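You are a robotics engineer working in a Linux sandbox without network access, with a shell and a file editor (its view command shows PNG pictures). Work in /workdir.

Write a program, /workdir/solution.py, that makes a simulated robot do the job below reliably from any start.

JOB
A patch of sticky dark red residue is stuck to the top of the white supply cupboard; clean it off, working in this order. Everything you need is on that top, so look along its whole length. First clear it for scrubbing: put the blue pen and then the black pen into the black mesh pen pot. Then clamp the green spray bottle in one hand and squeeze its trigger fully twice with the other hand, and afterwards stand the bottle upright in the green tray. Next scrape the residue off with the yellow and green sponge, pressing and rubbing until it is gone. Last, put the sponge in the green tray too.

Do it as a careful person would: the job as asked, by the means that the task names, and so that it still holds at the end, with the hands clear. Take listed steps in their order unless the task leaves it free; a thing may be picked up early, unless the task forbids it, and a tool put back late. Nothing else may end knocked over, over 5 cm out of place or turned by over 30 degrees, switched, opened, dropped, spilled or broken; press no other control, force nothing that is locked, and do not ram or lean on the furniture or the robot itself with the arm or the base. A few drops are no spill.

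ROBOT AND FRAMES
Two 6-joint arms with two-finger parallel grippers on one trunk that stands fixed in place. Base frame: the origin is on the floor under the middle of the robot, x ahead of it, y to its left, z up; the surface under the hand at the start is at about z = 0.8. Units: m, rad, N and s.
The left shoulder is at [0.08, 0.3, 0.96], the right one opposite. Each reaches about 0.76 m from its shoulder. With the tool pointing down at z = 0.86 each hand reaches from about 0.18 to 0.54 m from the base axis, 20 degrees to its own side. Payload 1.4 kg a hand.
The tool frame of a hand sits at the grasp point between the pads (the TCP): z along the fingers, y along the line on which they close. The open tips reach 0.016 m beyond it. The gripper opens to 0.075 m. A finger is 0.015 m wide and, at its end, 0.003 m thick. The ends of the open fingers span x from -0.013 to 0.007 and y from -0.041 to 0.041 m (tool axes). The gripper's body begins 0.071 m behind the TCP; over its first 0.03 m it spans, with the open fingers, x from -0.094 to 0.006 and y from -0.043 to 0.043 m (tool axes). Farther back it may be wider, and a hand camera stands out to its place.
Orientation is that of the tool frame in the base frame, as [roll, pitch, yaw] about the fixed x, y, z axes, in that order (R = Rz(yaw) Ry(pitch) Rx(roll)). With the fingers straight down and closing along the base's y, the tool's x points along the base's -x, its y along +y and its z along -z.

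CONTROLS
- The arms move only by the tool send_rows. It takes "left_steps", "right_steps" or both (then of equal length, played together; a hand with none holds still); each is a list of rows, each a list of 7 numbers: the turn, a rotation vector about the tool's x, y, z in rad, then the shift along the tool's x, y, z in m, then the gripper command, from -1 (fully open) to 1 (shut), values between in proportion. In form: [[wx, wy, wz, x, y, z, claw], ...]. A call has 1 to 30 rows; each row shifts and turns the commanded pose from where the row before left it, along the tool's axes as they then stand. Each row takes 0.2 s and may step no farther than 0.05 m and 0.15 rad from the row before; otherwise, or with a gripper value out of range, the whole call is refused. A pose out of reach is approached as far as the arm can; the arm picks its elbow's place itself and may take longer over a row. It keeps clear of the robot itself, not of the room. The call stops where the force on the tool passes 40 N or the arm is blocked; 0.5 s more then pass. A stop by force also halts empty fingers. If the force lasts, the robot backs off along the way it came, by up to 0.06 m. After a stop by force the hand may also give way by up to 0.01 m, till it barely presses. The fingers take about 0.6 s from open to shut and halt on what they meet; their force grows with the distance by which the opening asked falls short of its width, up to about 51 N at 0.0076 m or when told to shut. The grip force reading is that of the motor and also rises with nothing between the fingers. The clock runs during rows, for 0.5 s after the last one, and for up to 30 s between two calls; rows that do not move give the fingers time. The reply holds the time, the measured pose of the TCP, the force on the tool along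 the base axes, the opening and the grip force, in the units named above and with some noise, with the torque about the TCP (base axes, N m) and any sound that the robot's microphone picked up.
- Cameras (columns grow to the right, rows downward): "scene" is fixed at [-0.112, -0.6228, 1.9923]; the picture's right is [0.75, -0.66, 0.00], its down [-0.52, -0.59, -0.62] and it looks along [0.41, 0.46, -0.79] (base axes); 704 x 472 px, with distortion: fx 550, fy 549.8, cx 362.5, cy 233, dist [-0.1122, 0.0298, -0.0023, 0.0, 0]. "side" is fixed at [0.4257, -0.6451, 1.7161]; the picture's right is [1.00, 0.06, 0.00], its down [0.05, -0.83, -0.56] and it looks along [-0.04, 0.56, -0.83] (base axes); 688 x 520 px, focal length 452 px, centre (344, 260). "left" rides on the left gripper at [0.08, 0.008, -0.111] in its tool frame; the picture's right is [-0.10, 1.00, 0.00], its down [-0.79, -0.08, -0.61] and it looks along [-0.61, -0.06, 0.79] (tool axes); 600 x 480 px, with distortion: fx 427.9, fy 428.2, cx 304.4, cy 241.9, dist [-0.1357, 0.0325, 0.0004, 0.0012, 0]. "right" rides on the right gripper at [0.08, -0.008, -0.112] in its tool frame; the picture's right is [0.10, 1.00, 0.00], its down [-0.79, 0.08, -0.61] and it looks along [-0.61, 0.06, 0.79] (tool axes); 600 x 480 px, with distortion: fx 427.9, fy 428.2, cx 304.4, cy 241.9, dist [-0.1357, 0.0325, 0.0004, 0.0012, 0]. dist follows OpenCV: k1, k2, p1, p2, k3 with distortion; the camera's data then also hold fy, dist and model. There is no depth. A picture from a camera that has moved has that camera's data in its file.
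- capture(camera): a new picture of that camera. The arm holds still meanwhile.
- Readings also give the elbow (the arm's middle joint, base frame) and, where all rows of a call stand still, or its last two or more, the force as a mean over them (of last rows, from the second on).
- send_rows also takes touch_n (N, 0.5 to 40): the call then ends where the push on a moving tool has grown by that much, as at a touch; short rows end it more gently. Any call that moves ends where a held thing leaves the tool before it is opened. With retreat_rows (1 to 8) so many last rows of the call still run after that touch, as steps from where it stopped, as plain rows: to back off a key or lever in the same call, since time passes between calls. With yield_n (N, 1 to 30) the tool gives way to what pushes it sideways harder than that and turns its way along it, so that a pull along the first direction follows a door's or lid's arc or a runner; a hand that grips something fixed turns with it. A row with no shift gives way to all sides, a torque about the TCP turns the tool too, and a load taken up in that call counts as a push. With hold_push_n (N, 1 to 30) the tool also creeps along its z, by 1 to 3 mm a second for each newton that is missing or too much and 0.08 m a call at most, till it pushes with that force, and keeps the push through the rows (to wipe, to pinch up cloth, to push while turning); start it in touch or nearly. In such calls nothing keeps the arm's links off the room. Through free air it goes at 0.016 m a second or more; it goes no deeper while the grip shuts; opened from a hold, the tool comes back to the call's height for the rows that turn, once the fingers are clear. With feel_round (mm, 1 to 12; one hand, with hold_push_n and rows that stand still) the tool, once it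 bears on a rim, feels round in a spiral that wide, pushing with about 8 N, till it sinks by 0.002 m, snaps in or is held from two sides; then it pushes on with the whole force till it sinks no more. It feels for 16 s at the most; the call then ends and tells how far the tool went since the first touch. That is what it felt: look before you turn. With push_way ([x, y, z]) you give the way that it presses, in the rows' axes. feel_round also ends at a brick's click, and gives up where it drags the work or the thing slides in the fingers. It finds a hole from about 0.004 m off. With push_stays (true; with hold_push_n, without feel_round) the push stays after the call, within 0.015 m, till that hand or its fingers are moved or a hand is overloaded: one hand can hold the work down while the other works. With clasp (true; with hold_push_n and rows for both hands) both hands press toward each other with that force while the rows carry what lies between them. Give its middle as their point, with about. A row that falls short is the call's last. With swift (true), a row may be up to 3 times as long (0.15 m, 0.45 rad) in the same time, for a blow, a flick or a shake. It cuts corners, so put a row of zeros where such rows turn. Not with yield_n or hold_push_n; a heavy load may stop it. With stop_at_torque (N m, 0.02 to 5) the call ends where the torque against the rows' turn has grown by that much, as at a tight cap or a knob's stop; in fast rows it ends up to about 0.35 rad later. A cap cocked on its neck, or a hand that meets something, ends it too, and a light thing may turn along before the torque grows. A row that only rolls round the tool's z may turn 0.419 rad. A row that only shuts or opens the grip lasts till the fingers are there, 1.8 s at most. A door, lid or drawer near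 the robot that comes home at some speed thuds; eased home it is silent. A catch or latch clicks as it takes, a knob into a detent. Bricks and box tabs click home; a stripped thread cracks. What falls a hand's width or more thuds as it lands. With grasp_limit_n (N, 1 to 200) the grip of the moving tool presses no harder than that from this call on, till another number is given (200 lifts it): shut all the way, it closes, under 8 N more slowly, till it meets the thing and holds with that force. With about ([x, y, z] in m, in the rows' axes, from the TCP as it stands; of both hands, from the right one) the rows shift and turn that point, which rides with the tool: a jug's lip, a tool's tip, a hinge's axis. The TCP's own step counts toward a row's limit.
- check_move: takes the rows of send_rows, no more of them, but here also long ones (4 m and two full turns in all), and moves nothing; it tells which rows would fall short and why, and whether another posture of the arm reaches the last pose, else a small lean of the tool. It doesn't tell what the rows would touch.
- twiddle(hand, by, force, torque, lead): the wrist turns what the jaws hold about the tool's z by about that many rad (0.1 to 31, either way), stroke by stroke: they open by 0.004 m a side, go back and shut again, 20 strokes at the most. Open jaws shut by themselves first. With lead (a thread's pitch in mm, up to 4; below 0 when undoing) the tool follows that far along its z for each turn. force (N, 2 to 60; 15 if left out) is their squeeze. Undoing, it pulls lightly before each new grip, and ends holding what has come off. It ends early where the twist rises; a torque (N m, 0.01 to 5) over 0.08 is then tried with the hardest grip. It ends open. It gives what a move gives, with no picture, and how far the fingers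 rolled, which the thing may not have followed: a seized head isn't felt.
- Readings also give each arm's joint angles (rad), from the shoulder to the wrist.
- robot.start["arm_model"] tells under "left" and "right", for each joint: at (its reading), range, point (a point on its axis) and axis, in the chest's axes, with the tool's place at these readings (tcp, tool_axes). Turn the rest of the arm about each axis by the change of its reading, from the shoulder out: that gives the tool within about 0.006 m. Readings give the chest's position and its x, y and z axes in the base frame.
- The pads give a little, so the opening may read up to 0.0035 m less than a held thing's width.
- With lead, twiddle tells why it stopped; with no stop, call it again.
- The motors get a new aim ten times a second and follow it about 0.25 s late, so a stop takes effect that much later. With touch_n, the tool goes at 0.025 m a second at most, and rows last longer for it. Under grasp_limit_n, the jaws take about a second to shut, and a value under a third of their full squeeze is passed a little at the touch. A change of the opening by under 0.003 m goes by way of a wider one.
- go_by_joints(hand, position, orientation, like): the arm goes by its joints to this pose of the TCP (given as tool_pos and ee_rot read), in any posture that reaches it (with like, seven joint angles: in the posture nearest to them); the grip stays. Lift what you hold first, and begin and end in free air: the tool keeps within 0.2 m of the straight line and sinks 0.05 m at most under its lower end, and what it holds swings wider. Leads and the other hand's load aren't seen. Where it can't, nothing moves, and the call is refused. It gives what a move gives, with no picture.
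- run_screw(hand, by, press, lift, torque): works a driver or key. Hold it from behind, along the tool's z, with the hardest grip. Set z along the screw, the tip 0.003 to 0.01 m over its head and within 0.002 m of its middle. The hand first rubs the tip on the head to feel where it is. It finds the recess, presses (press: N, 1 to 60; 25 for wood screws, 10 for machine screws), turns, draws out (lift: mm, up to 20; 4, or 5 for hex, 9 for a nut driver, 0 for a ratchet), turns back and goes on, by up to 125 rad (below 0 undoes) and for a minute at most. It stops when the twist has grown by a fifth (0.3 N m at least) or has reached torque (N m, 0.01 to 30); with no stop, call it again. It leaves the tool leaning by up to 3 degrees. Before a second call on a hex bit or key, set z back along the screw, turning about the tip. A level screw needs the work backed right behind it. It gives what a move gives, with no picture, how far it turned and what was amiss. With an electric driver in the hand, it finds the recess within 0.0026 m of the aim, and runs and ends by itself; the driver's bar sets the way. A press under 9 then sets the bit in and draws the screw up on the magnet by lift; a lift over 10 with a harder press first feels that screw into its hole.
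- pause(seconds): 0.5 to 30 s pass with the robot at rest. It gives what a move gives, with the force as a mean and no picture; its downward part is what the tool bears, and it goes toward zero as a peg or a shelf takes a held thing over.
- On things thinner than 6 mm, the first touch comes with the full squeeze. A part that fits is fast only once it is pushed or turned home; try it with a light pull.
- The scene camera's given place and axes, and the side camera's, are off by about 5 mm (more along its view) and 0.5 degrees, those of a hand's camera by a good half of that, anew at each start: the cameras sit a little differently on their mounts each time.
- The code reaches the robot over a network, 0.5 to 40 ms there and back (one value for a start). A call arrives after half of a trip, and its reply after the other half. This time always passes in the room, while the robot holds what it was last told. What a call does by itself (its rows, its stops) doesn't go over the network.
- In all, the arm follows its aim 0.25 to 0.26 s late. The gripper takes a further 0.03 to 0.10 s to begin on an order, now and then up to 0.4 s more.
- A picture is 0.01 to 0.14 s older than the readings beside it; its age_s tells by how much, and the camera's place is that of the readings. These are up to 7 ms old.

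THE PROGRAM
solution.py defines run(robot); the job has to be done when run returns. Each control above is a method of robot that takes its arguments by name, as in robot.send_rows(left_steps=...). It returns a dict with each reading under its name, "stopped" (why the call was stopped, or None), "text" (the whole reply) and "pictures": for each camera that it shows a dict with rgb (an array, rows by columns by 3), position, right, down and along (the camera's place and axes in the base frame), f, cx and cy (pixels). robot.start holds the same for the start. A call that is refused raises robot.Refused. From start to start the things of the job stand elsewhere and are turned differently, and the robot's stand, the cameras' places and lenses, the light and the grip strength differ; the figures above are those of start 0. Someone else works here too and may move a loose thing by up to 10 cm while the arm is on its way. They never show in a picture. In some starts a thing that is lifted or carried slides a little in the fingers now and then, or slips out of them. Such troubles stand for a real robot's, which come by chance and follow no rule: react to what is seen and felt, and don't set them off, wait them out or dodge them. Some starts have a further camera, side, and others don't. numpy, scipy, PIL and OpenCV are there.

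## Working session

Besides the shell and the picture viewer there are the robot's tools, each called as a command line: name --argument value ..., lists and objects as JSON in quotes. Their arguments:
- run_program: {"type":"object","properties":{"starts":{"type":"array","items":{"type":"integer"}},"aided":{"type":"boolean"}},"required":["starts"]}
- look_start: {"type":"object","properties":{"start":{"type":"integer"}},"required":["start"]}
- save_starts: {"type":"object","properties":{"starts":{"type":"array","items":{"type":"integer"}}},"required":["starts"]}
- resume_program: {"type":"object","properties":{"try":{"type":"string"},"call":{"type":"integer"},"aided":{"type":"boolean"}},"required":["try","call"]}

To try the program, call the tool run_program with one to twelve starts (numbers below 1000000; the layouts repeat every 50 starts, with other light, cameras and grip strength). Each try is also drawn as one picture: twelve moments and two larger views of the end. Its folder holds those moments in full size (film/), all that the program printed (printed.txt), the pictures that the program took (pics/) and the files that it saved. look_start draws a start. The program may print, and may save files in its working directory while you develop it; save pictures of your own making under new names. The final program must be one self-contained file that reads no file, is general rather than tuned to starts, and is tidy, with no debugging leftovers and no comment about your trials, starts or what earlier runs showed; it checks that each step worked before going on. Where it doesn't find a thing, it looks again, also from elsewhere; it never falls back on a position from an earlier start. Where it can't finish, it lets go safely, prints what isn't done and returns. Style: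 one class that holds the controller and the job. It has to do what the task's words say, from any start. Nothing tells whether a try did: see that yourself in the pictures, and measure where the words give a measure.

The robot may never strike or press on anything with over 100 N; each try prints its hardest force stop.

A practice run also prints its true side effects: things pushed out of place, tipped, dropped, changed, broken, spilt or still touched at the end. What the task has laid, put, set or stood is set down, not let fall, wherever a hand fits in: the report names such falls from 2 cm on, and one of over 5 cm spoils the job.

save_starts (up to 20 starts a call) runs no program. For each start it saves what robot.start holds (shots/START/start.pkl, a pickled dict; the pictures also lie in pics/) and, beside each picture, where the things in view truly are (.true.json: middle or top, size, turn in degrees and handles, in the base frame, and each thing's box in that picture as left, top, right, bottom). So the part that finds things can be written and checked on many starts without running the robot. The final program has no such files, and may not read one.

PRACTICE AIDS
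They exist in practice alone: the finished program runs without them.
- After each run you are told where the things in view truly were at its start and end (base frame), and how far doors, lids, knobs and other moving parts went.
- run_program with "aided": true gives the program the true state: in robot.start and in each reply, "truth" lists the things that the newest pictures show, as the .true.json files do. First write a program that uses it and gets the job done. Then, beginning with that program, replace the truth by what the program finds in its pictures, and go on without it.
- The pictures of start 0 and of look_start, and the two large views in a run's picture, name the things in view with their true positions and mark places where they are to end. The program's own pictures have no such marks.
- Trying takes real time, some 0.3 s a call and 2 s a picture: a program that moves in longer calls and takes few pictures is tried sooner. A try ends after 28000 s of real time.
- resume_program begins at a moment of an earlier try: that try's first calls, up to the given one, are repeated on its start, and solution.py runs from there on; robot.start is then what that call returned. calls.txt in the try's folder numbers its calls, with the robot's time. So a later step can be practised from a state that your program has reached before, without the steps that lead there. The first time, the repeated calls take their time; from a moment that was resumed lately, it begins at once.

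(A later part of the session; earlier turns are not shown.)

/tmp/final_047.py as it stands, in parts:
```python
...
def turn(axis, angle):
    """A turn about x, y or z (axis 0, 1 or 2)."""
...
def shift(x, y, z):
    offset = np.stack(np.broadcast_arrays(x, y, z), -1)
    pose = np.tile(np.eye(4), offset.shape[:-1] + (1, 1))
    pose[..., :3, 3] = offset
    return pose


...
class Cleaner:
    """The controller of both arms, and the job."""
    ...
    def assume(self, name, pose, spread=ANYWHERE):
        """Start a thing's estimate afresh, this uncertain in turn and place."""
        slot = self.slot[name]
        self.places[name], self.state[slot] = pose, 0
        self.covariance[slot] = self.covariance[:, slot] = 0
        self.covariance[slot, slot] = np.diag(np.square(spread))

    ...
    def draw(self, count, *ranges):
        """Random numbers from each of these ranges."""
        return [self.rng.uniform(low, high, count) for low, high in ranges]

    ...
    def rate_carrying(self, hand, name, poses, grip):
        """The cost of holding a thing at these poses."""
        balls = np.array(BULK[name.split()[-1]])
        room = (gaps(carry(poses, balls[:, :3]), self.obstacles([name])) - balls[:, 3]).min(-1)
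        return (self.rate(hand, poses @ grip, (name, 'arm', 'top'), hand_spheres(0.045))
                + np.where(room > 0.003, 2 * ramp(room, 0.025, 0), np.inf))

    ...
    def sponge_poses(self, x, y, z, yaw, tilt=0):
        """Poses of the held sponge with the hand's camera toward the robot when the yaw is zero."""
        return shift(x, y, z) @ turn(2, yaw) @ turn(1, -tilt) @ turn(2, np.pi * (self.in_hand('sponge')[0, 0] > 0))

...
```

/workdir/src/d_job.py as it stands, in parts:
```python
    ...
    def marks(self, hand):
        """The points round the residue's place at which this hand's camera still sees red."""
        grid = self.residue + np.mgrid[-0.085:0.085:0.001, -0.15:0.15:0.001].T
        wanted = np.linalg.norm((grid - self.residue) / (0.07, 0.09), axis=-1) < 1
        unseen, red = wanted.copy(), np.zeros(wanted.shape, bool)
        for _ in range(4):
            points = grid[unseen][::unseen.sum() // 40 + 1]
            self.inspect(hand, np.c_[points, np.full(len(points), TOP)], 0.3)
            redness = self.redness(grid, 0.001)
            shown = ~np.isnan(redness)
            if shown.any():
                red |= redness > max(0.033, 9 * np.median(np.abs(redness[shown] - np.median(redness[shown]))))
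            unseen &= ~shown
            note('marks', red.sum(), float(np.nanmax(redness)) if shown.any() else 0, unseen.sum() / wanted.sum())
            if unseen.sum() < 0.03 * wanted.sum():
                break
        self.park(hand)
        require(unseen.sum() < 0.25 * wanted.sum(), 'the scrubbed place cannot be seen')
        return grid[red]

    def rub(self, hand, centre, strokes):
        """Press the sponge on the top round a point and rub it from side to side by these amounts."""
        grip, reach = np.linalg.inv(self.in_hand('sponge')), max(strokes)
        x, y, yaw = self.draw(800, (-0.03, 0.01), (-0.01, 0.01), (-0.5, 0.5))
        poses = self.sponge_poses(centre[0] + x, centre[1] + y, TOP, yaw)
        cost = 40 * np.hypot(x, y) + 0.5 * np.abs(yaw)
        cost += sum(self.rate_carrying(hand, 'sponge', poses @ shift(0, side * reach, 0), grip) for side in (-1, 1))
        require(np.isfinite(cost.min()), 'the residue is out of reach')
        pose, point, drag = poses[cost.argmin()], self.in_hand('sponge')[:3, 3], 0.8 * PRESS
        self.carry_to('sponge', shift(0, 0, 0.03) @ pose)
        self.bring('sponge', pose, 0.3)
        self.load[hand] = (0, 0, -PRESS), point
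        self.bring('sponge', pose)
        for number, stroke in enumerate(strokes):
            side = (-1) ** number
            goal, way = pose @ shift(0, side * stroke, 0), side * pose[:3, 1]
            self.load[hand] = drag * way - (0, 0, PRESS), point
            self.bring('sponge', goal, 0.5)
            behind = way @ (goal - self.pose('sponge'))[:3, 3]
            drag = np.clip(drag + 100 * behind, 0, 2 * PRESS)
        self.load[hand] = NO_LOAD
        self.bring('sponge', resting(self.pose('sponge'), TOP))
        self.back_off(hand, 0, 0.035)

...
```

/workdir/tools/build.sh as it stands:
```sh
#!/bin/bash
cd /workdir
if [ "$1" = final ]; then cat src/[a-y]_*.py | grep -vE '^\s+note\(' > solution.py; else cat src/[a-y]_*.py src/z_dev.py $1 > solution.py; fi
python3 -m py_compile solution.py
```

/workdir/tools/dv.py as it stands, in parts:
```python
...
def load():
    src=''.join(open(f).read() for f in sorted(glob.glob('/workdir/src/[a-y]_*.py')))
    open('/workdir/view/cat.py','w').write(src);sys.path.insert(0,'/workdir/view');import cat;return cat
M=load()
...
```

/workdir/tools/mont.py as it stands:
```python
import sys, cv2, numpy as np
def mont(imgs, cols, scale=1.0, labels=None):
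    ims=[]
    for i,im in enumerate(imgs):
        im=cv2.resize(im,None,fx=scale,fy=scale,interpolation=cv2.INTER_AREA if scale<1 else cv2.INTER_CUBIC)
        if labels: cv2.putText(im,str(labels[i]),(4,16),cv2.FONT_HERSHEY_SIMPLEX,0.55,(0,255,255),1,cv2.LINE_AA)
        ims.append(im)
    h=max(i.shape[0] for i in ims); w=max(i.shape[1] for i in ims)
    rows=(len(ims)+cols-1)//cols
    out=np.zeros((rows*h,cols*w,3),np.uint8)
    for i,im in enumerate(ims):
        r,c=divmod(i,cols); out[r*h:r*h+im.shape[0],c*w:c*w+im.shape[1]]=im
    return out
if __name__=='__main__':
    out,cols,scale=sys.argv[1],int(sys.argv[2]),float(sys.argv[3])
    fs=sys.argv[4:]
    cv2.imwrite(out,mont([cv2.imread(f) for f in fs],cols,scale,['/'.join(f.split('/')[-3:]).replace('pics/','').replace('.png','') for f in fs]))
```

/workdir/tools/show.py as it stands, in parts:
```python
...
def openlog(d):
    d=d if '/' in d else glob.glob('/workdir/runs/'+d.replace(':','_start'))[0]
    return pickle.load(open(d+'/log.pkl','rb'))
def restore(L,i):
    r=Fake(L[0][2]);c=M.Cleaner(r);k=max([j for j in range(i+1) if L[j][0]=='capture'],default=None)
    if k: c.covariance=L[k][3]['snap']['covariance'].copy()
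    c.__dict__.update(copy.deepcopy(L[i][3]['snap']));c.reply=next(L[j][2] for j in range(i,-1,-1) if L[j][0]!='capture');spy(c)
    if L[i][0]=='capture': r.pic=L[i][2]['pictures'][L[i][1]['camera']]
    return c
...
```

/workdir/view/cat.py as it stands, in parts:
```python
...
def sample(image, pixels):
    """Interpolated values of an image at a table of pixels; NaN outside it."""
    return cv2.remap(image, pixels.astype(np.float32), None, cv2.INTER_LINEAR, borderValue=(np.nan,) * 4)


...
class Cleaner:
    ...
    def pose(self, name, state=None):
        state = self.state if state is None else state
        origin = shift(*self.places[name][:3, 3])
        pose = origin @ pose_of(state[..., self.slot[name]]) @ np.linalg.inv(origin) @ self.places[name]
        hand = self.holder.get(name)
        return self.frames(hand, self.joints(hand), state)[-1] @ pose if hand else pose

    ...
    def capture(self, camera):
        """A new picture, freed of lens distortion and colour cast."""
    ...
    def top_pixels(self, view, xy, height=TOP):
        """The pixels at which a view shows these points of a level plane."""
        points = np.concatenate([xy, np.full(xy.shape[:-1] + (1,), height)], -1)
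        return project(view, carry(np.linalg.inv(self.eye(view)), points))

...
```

View /workdir/view/a.png

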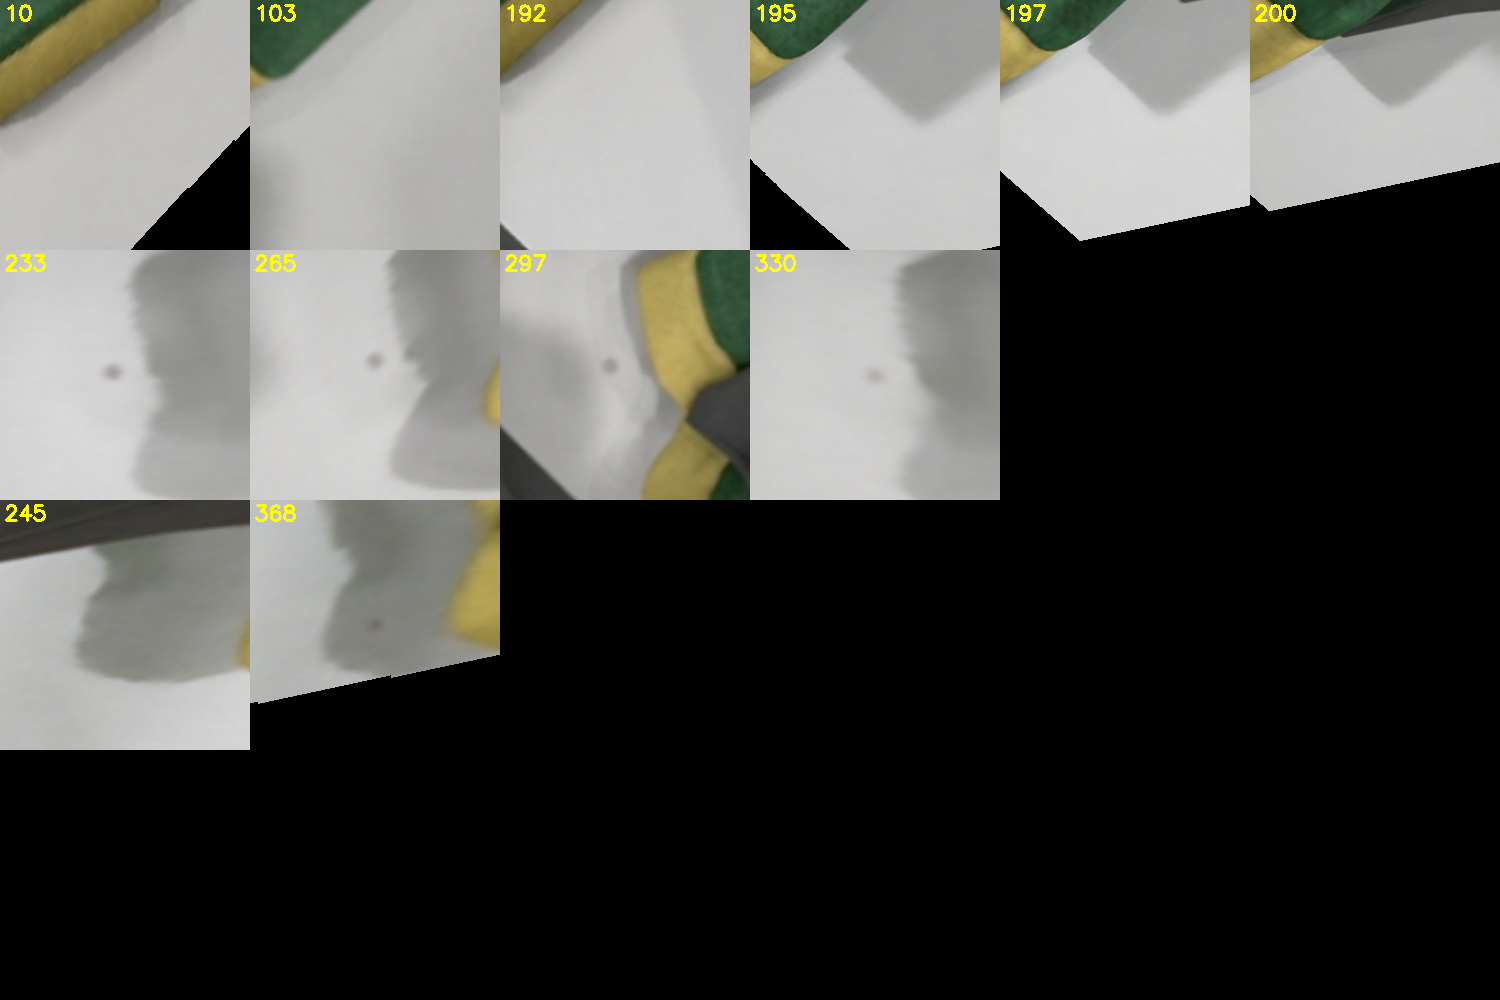

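```bash
cd /workdir; cat > /tmp/t81.py <<'E'
import sys;sys.path.insert(0,'/workdir/tools')
from show import *
L=openlog('048:116')
for i in list(range(198,236)):
    n,kw,rep,note=L[i]
    t=[x for x in rep.get('truth',[]) if 'sponge' in str(x.get('name',''))] if rep.get('truth') else []
    c=restore(L,i)
    print(i,n[:7],note['fn'][2:5],'t%.0f'%rep.get('time',0),np.round(c.pose('sponge')[:3,3],3),'op %.4f'%c.reply['right_opening'],'gf %.0f'%c.reply['right_grasp_force'],[ (x.get('middle')) for x in t][:1],[l[:60] for l in rep.get('text','').split('\n') if 'heard' in l])
E
python3 /tmp/t81.py
```

```text
198 send_ro ['glide', 'reach_for', 'take_sponge'] t341 [ 0.498 -0.332  0.801] op 0.0744 gf 0 [None] []
199 send_ro ['glide', 'reach_for', 'take_sponge'] t343 [ 0.498 -0.332  0.801] op 0.0744 gf 0 [None] []
200 capture ['check', 'reach_for', 'take_sponge'] t0 [ 0.498 -0.332  0.801] op 0.0744 gf 0 [None] []
201 send_ro ['take_sponge', 'scrub', 'attempt'] t346 [ 0.498 -0.332  0.801] op 0.0436 gf 6 [None] []
202 send_ro ['glide', 'back_off', 'take_sponge'] t348 [ 0.496 -0.333  0.834] op 0.0468 gf 5 [None] []
203 send_ro ['travel', 'carry_to', 'rub'] t351 [ 0.445 -0.257  0.855] op 0.0411 gf 6 [None] []
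204 send_ro ['travel', 'carry_to', 'rub'] t352 [ 0.443 -0.202  0.828] op 0.0411 gf 7 [None] []
205 send_ro ['glide', 'bring', 'rub'] t354 [ 0.445 -0.199  0.803] op 0.0411 gf 7 [None] []
206 send_ro ['glide', 'bring', 'rub'] t355 [ 0.443 -0.2    0.797] op 0.0416 gf 8 [None] []
207 send_ro ['glide', 'bring', 'rub'] t357 [ 0.445 -0.217  0.796] op 0.0416 gf 8 [None] []
208 send_ro ['glide', 'bring', 'rub'] t358 [ 0.44  -0.188  0.796] op 0.0416 gf 8 [None] []
209 send_ro ['glide', 'bring', 'rub'] t360 [ 0.444 -0.211  0.796] op 0.0416 gf 8 [None] []
210 send_ro ['glide', 'bring', 'rub'] t362 [ 0.441 -0.191  0.795] op 0.0416 gf 8 [None] []
211 send_ro ['glide', 'bring', 'rub'] t363 [ 0.443 -0.211  0.796] op 0.0416 gf 8 [None] []
212 send_ro ['glide', 'bring', 'rub'] t365 [ 0.44  -0.192  0.796] op 0.0416 gf 7 [None] []
213 send_ro ['glide', 'bring', 'rub'] t366 [ 0.443 -0.209  0.795] op 0.0416 gf 8 [None] []
214 send_ro ['glide', 'bring', 'rub'] t368 [ 0.441 -0.194  0.796] op 0.0416 gf 8 [None] []
215 send_ro ['glide', 'bring', 'rub'] t370 [ 0.443 -0.222  0.796] op 0.0416 gf 8 [None] []
216 send_ro ['glide', 'bring', 'rub'] t372 [ 0.439 -0.182  0.796] op 0.0416 gf 8 [None] []
217 send_ro ['glide', 'bring', 'rub'] t373 [ 0.444 -0.22   0.796] op 0.0416 gf 8 [None] []
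218 send_ro ['glide', 'bring', 'rub'] t375 [ 0.438 -0.18   0.796] op 0.0416 gf 8 [None] []
219 send_ro ['glide', 'bring', 'rub'] t377 [ 0.443 -0.222  0.795] op 0.0416 gf 8 [None] []
220 send_ro ['glide', 'bring', 'rub'] t379 [ 0.44  -0.183  0.796] op 0.0416 gf 8 [None] []
221 send_ro ['glide', 'bring', 'rub'] t380 [ 0.443 -0.237  0.796] op 0.0416 gf 8 [None] []
222 send_ro ['glide', 'bring', 'rub'] t382 [ 0.436 -0.165  0.796] op 0.0416 gf 8 [None] []
223 send_ro ['glide', 'bring', 'rub'] t384 [ 0.445 -0.235  0.795] op 0.0416 gf 8 [None] []
224 send_ro ['glide', 'bring', 'rub'] t386 [ 0.438 -0.169  0.795] op 0.0416 gf 8 [None] []
225 send_ro ['glide', 'bring', 'rub'] t388 [ 0.444 -0.236  0.795] op 0.0416 gf 8 [None] []
226 send_ro ['glide', 'bring', 'rub'] t390 [ 0.437 -0.166  0.795] op 0.0416 gf 8 [None] []
227 send_ro ['glide', 'bring', 'rub'] t392 [ 0.44  -0.167  0.799] op 0.0417 gf 8 [None] []
228 send_ro ['glide', 'back_off', 'rub'] t393 [ 0.436 -0.169  0.831] op 0.0412 gf 7 [None] []
229 send_ro ['travel', 'carry_to', 'scrub'] t395 [ 0.437 -0.257  0.842] op 0.0412 gf 7 [None] []
230 send_ro ['travel', 'carry_to', 'scrub'] t397 [ 0.423 -0.392  0.837] op 0.0412 gf 7 [None] []
231 send_ro ['travel', 'inspect', 'marks'] t402 [ 0.422 -0.392  0.837] op 0.0412 gf 7 [None] []
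232 send_ro ['travel', 'inspect', 'marks'] t404 [ 0.422 -0.392  0.837] op 0.0412 gf 7 [None] []
233 capture ['inspect', 'marks', 'scrub'] t0 [ 0.422 -0.392  0.837] op 0.0412 gf 7 [None] []
234 send_ro ['travel', 'park', 'marks'] t407 [ 0.422 -0.393  0.838] op 0.0412 gf 7 [None] []
235 send_ro ['travel', 'park', 'marks'] t412 [ 0.423 -0.393  0.838] op 0.0412 gf 6 [None] []
```

```bash
cd /workdir; cat > /tmp/t82.py <<'E'
import sys;sys.path.insert(0,'/workdir/tools')
from show import *
ims=[]
for d in sys.argv[1:]:
    L=openlog(d);res=L[-1][3]['snap']['residue']
    idx=[i for i,(n,kw,rep,note) in enumerate(L) if n=='capture' and kw['camera'] in ('scene','side')][-2:]
    k=[i for i in idx if L[i][1]['camera']=='side'] or idx
    i=k[-1];c=restore(L,i);v=c.capture(L[i][1]['camera'])
    g=np.mgrid[.09:-.11:-.001,.12:-.28:-.001].transpose(1,2,0)+res
    im=M.sample(v.rgb,c.top_pixels(v,g));im=np.clip((np.nan_to_num(im[...,::-1])-.4)*330,0,255).astype('uint8');cv2.putText(im,d+' '+L[i][1]['camera'],(4,20),0,.6,(0,255,0),2)
    ims.append(im)
cv2.imwrite('view/a.png',mont(ims,4,1))
E
python3 /tmp/t82.py 048:{114..125} 047:{80..89} 047:112 047:113
```

```text
(no output)
```

View /workdir/view/a.png

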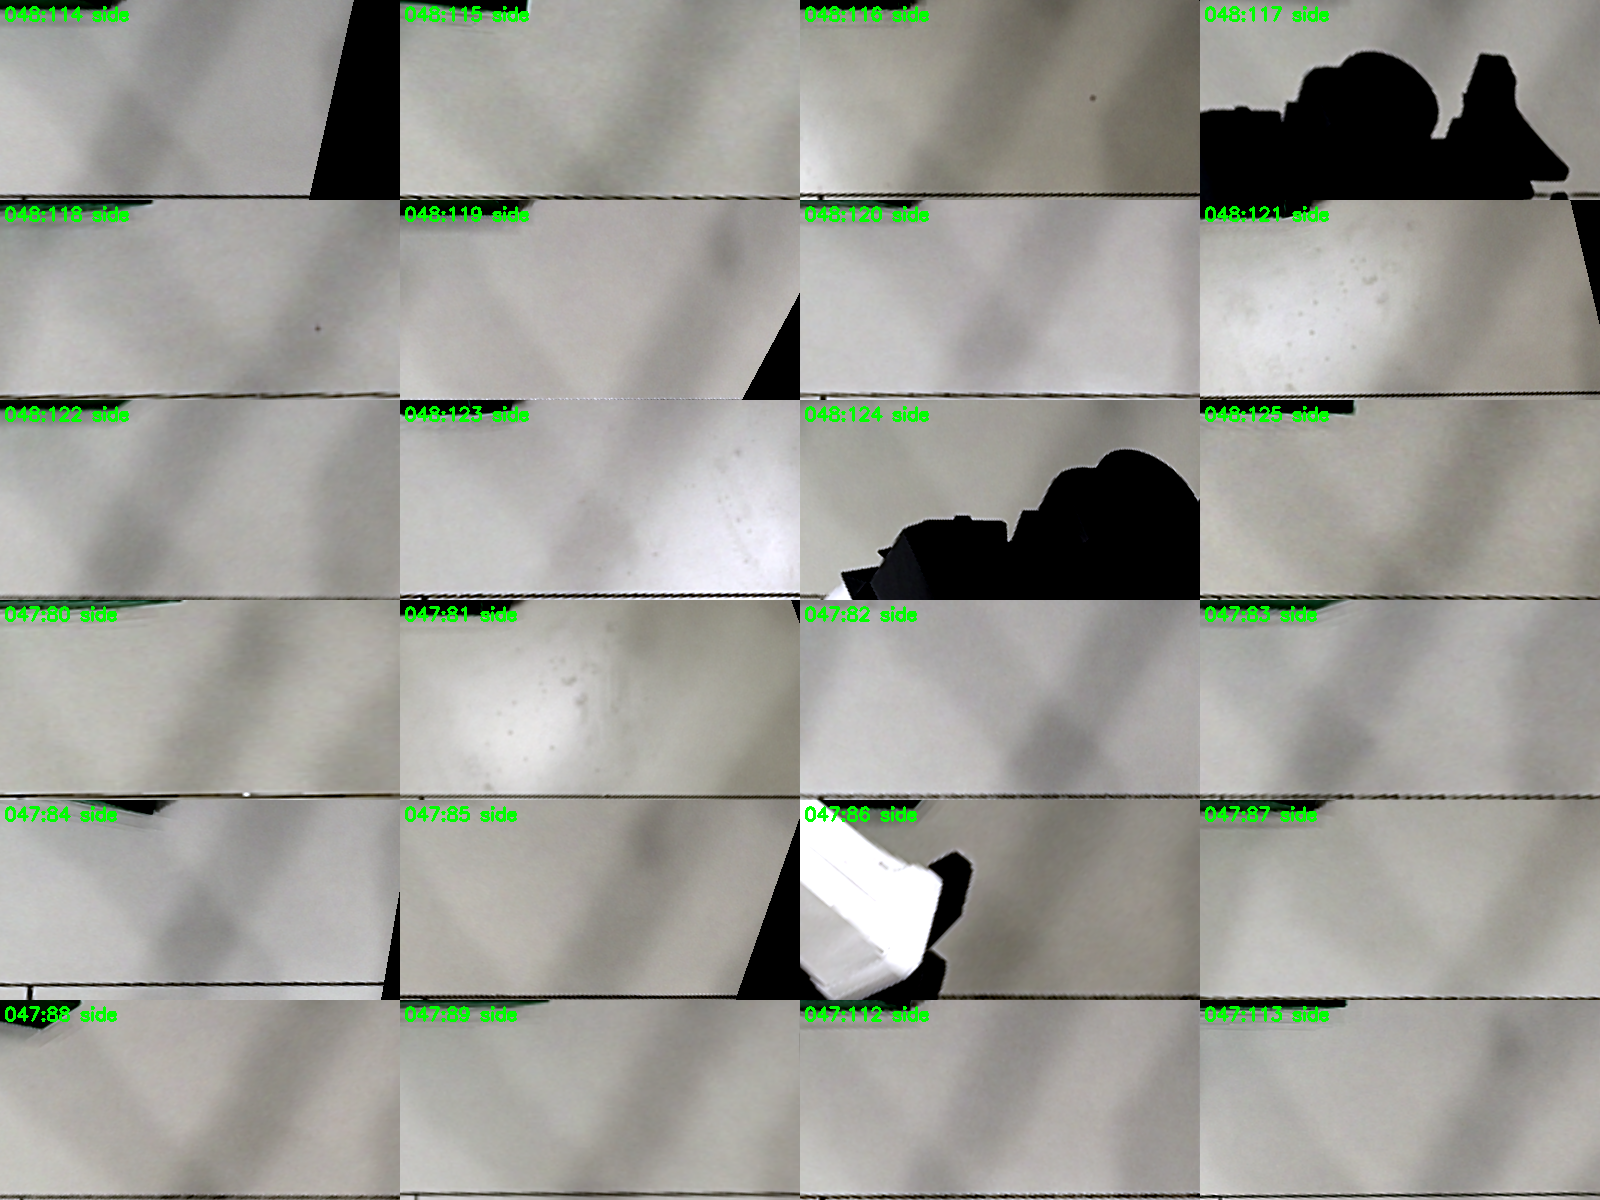

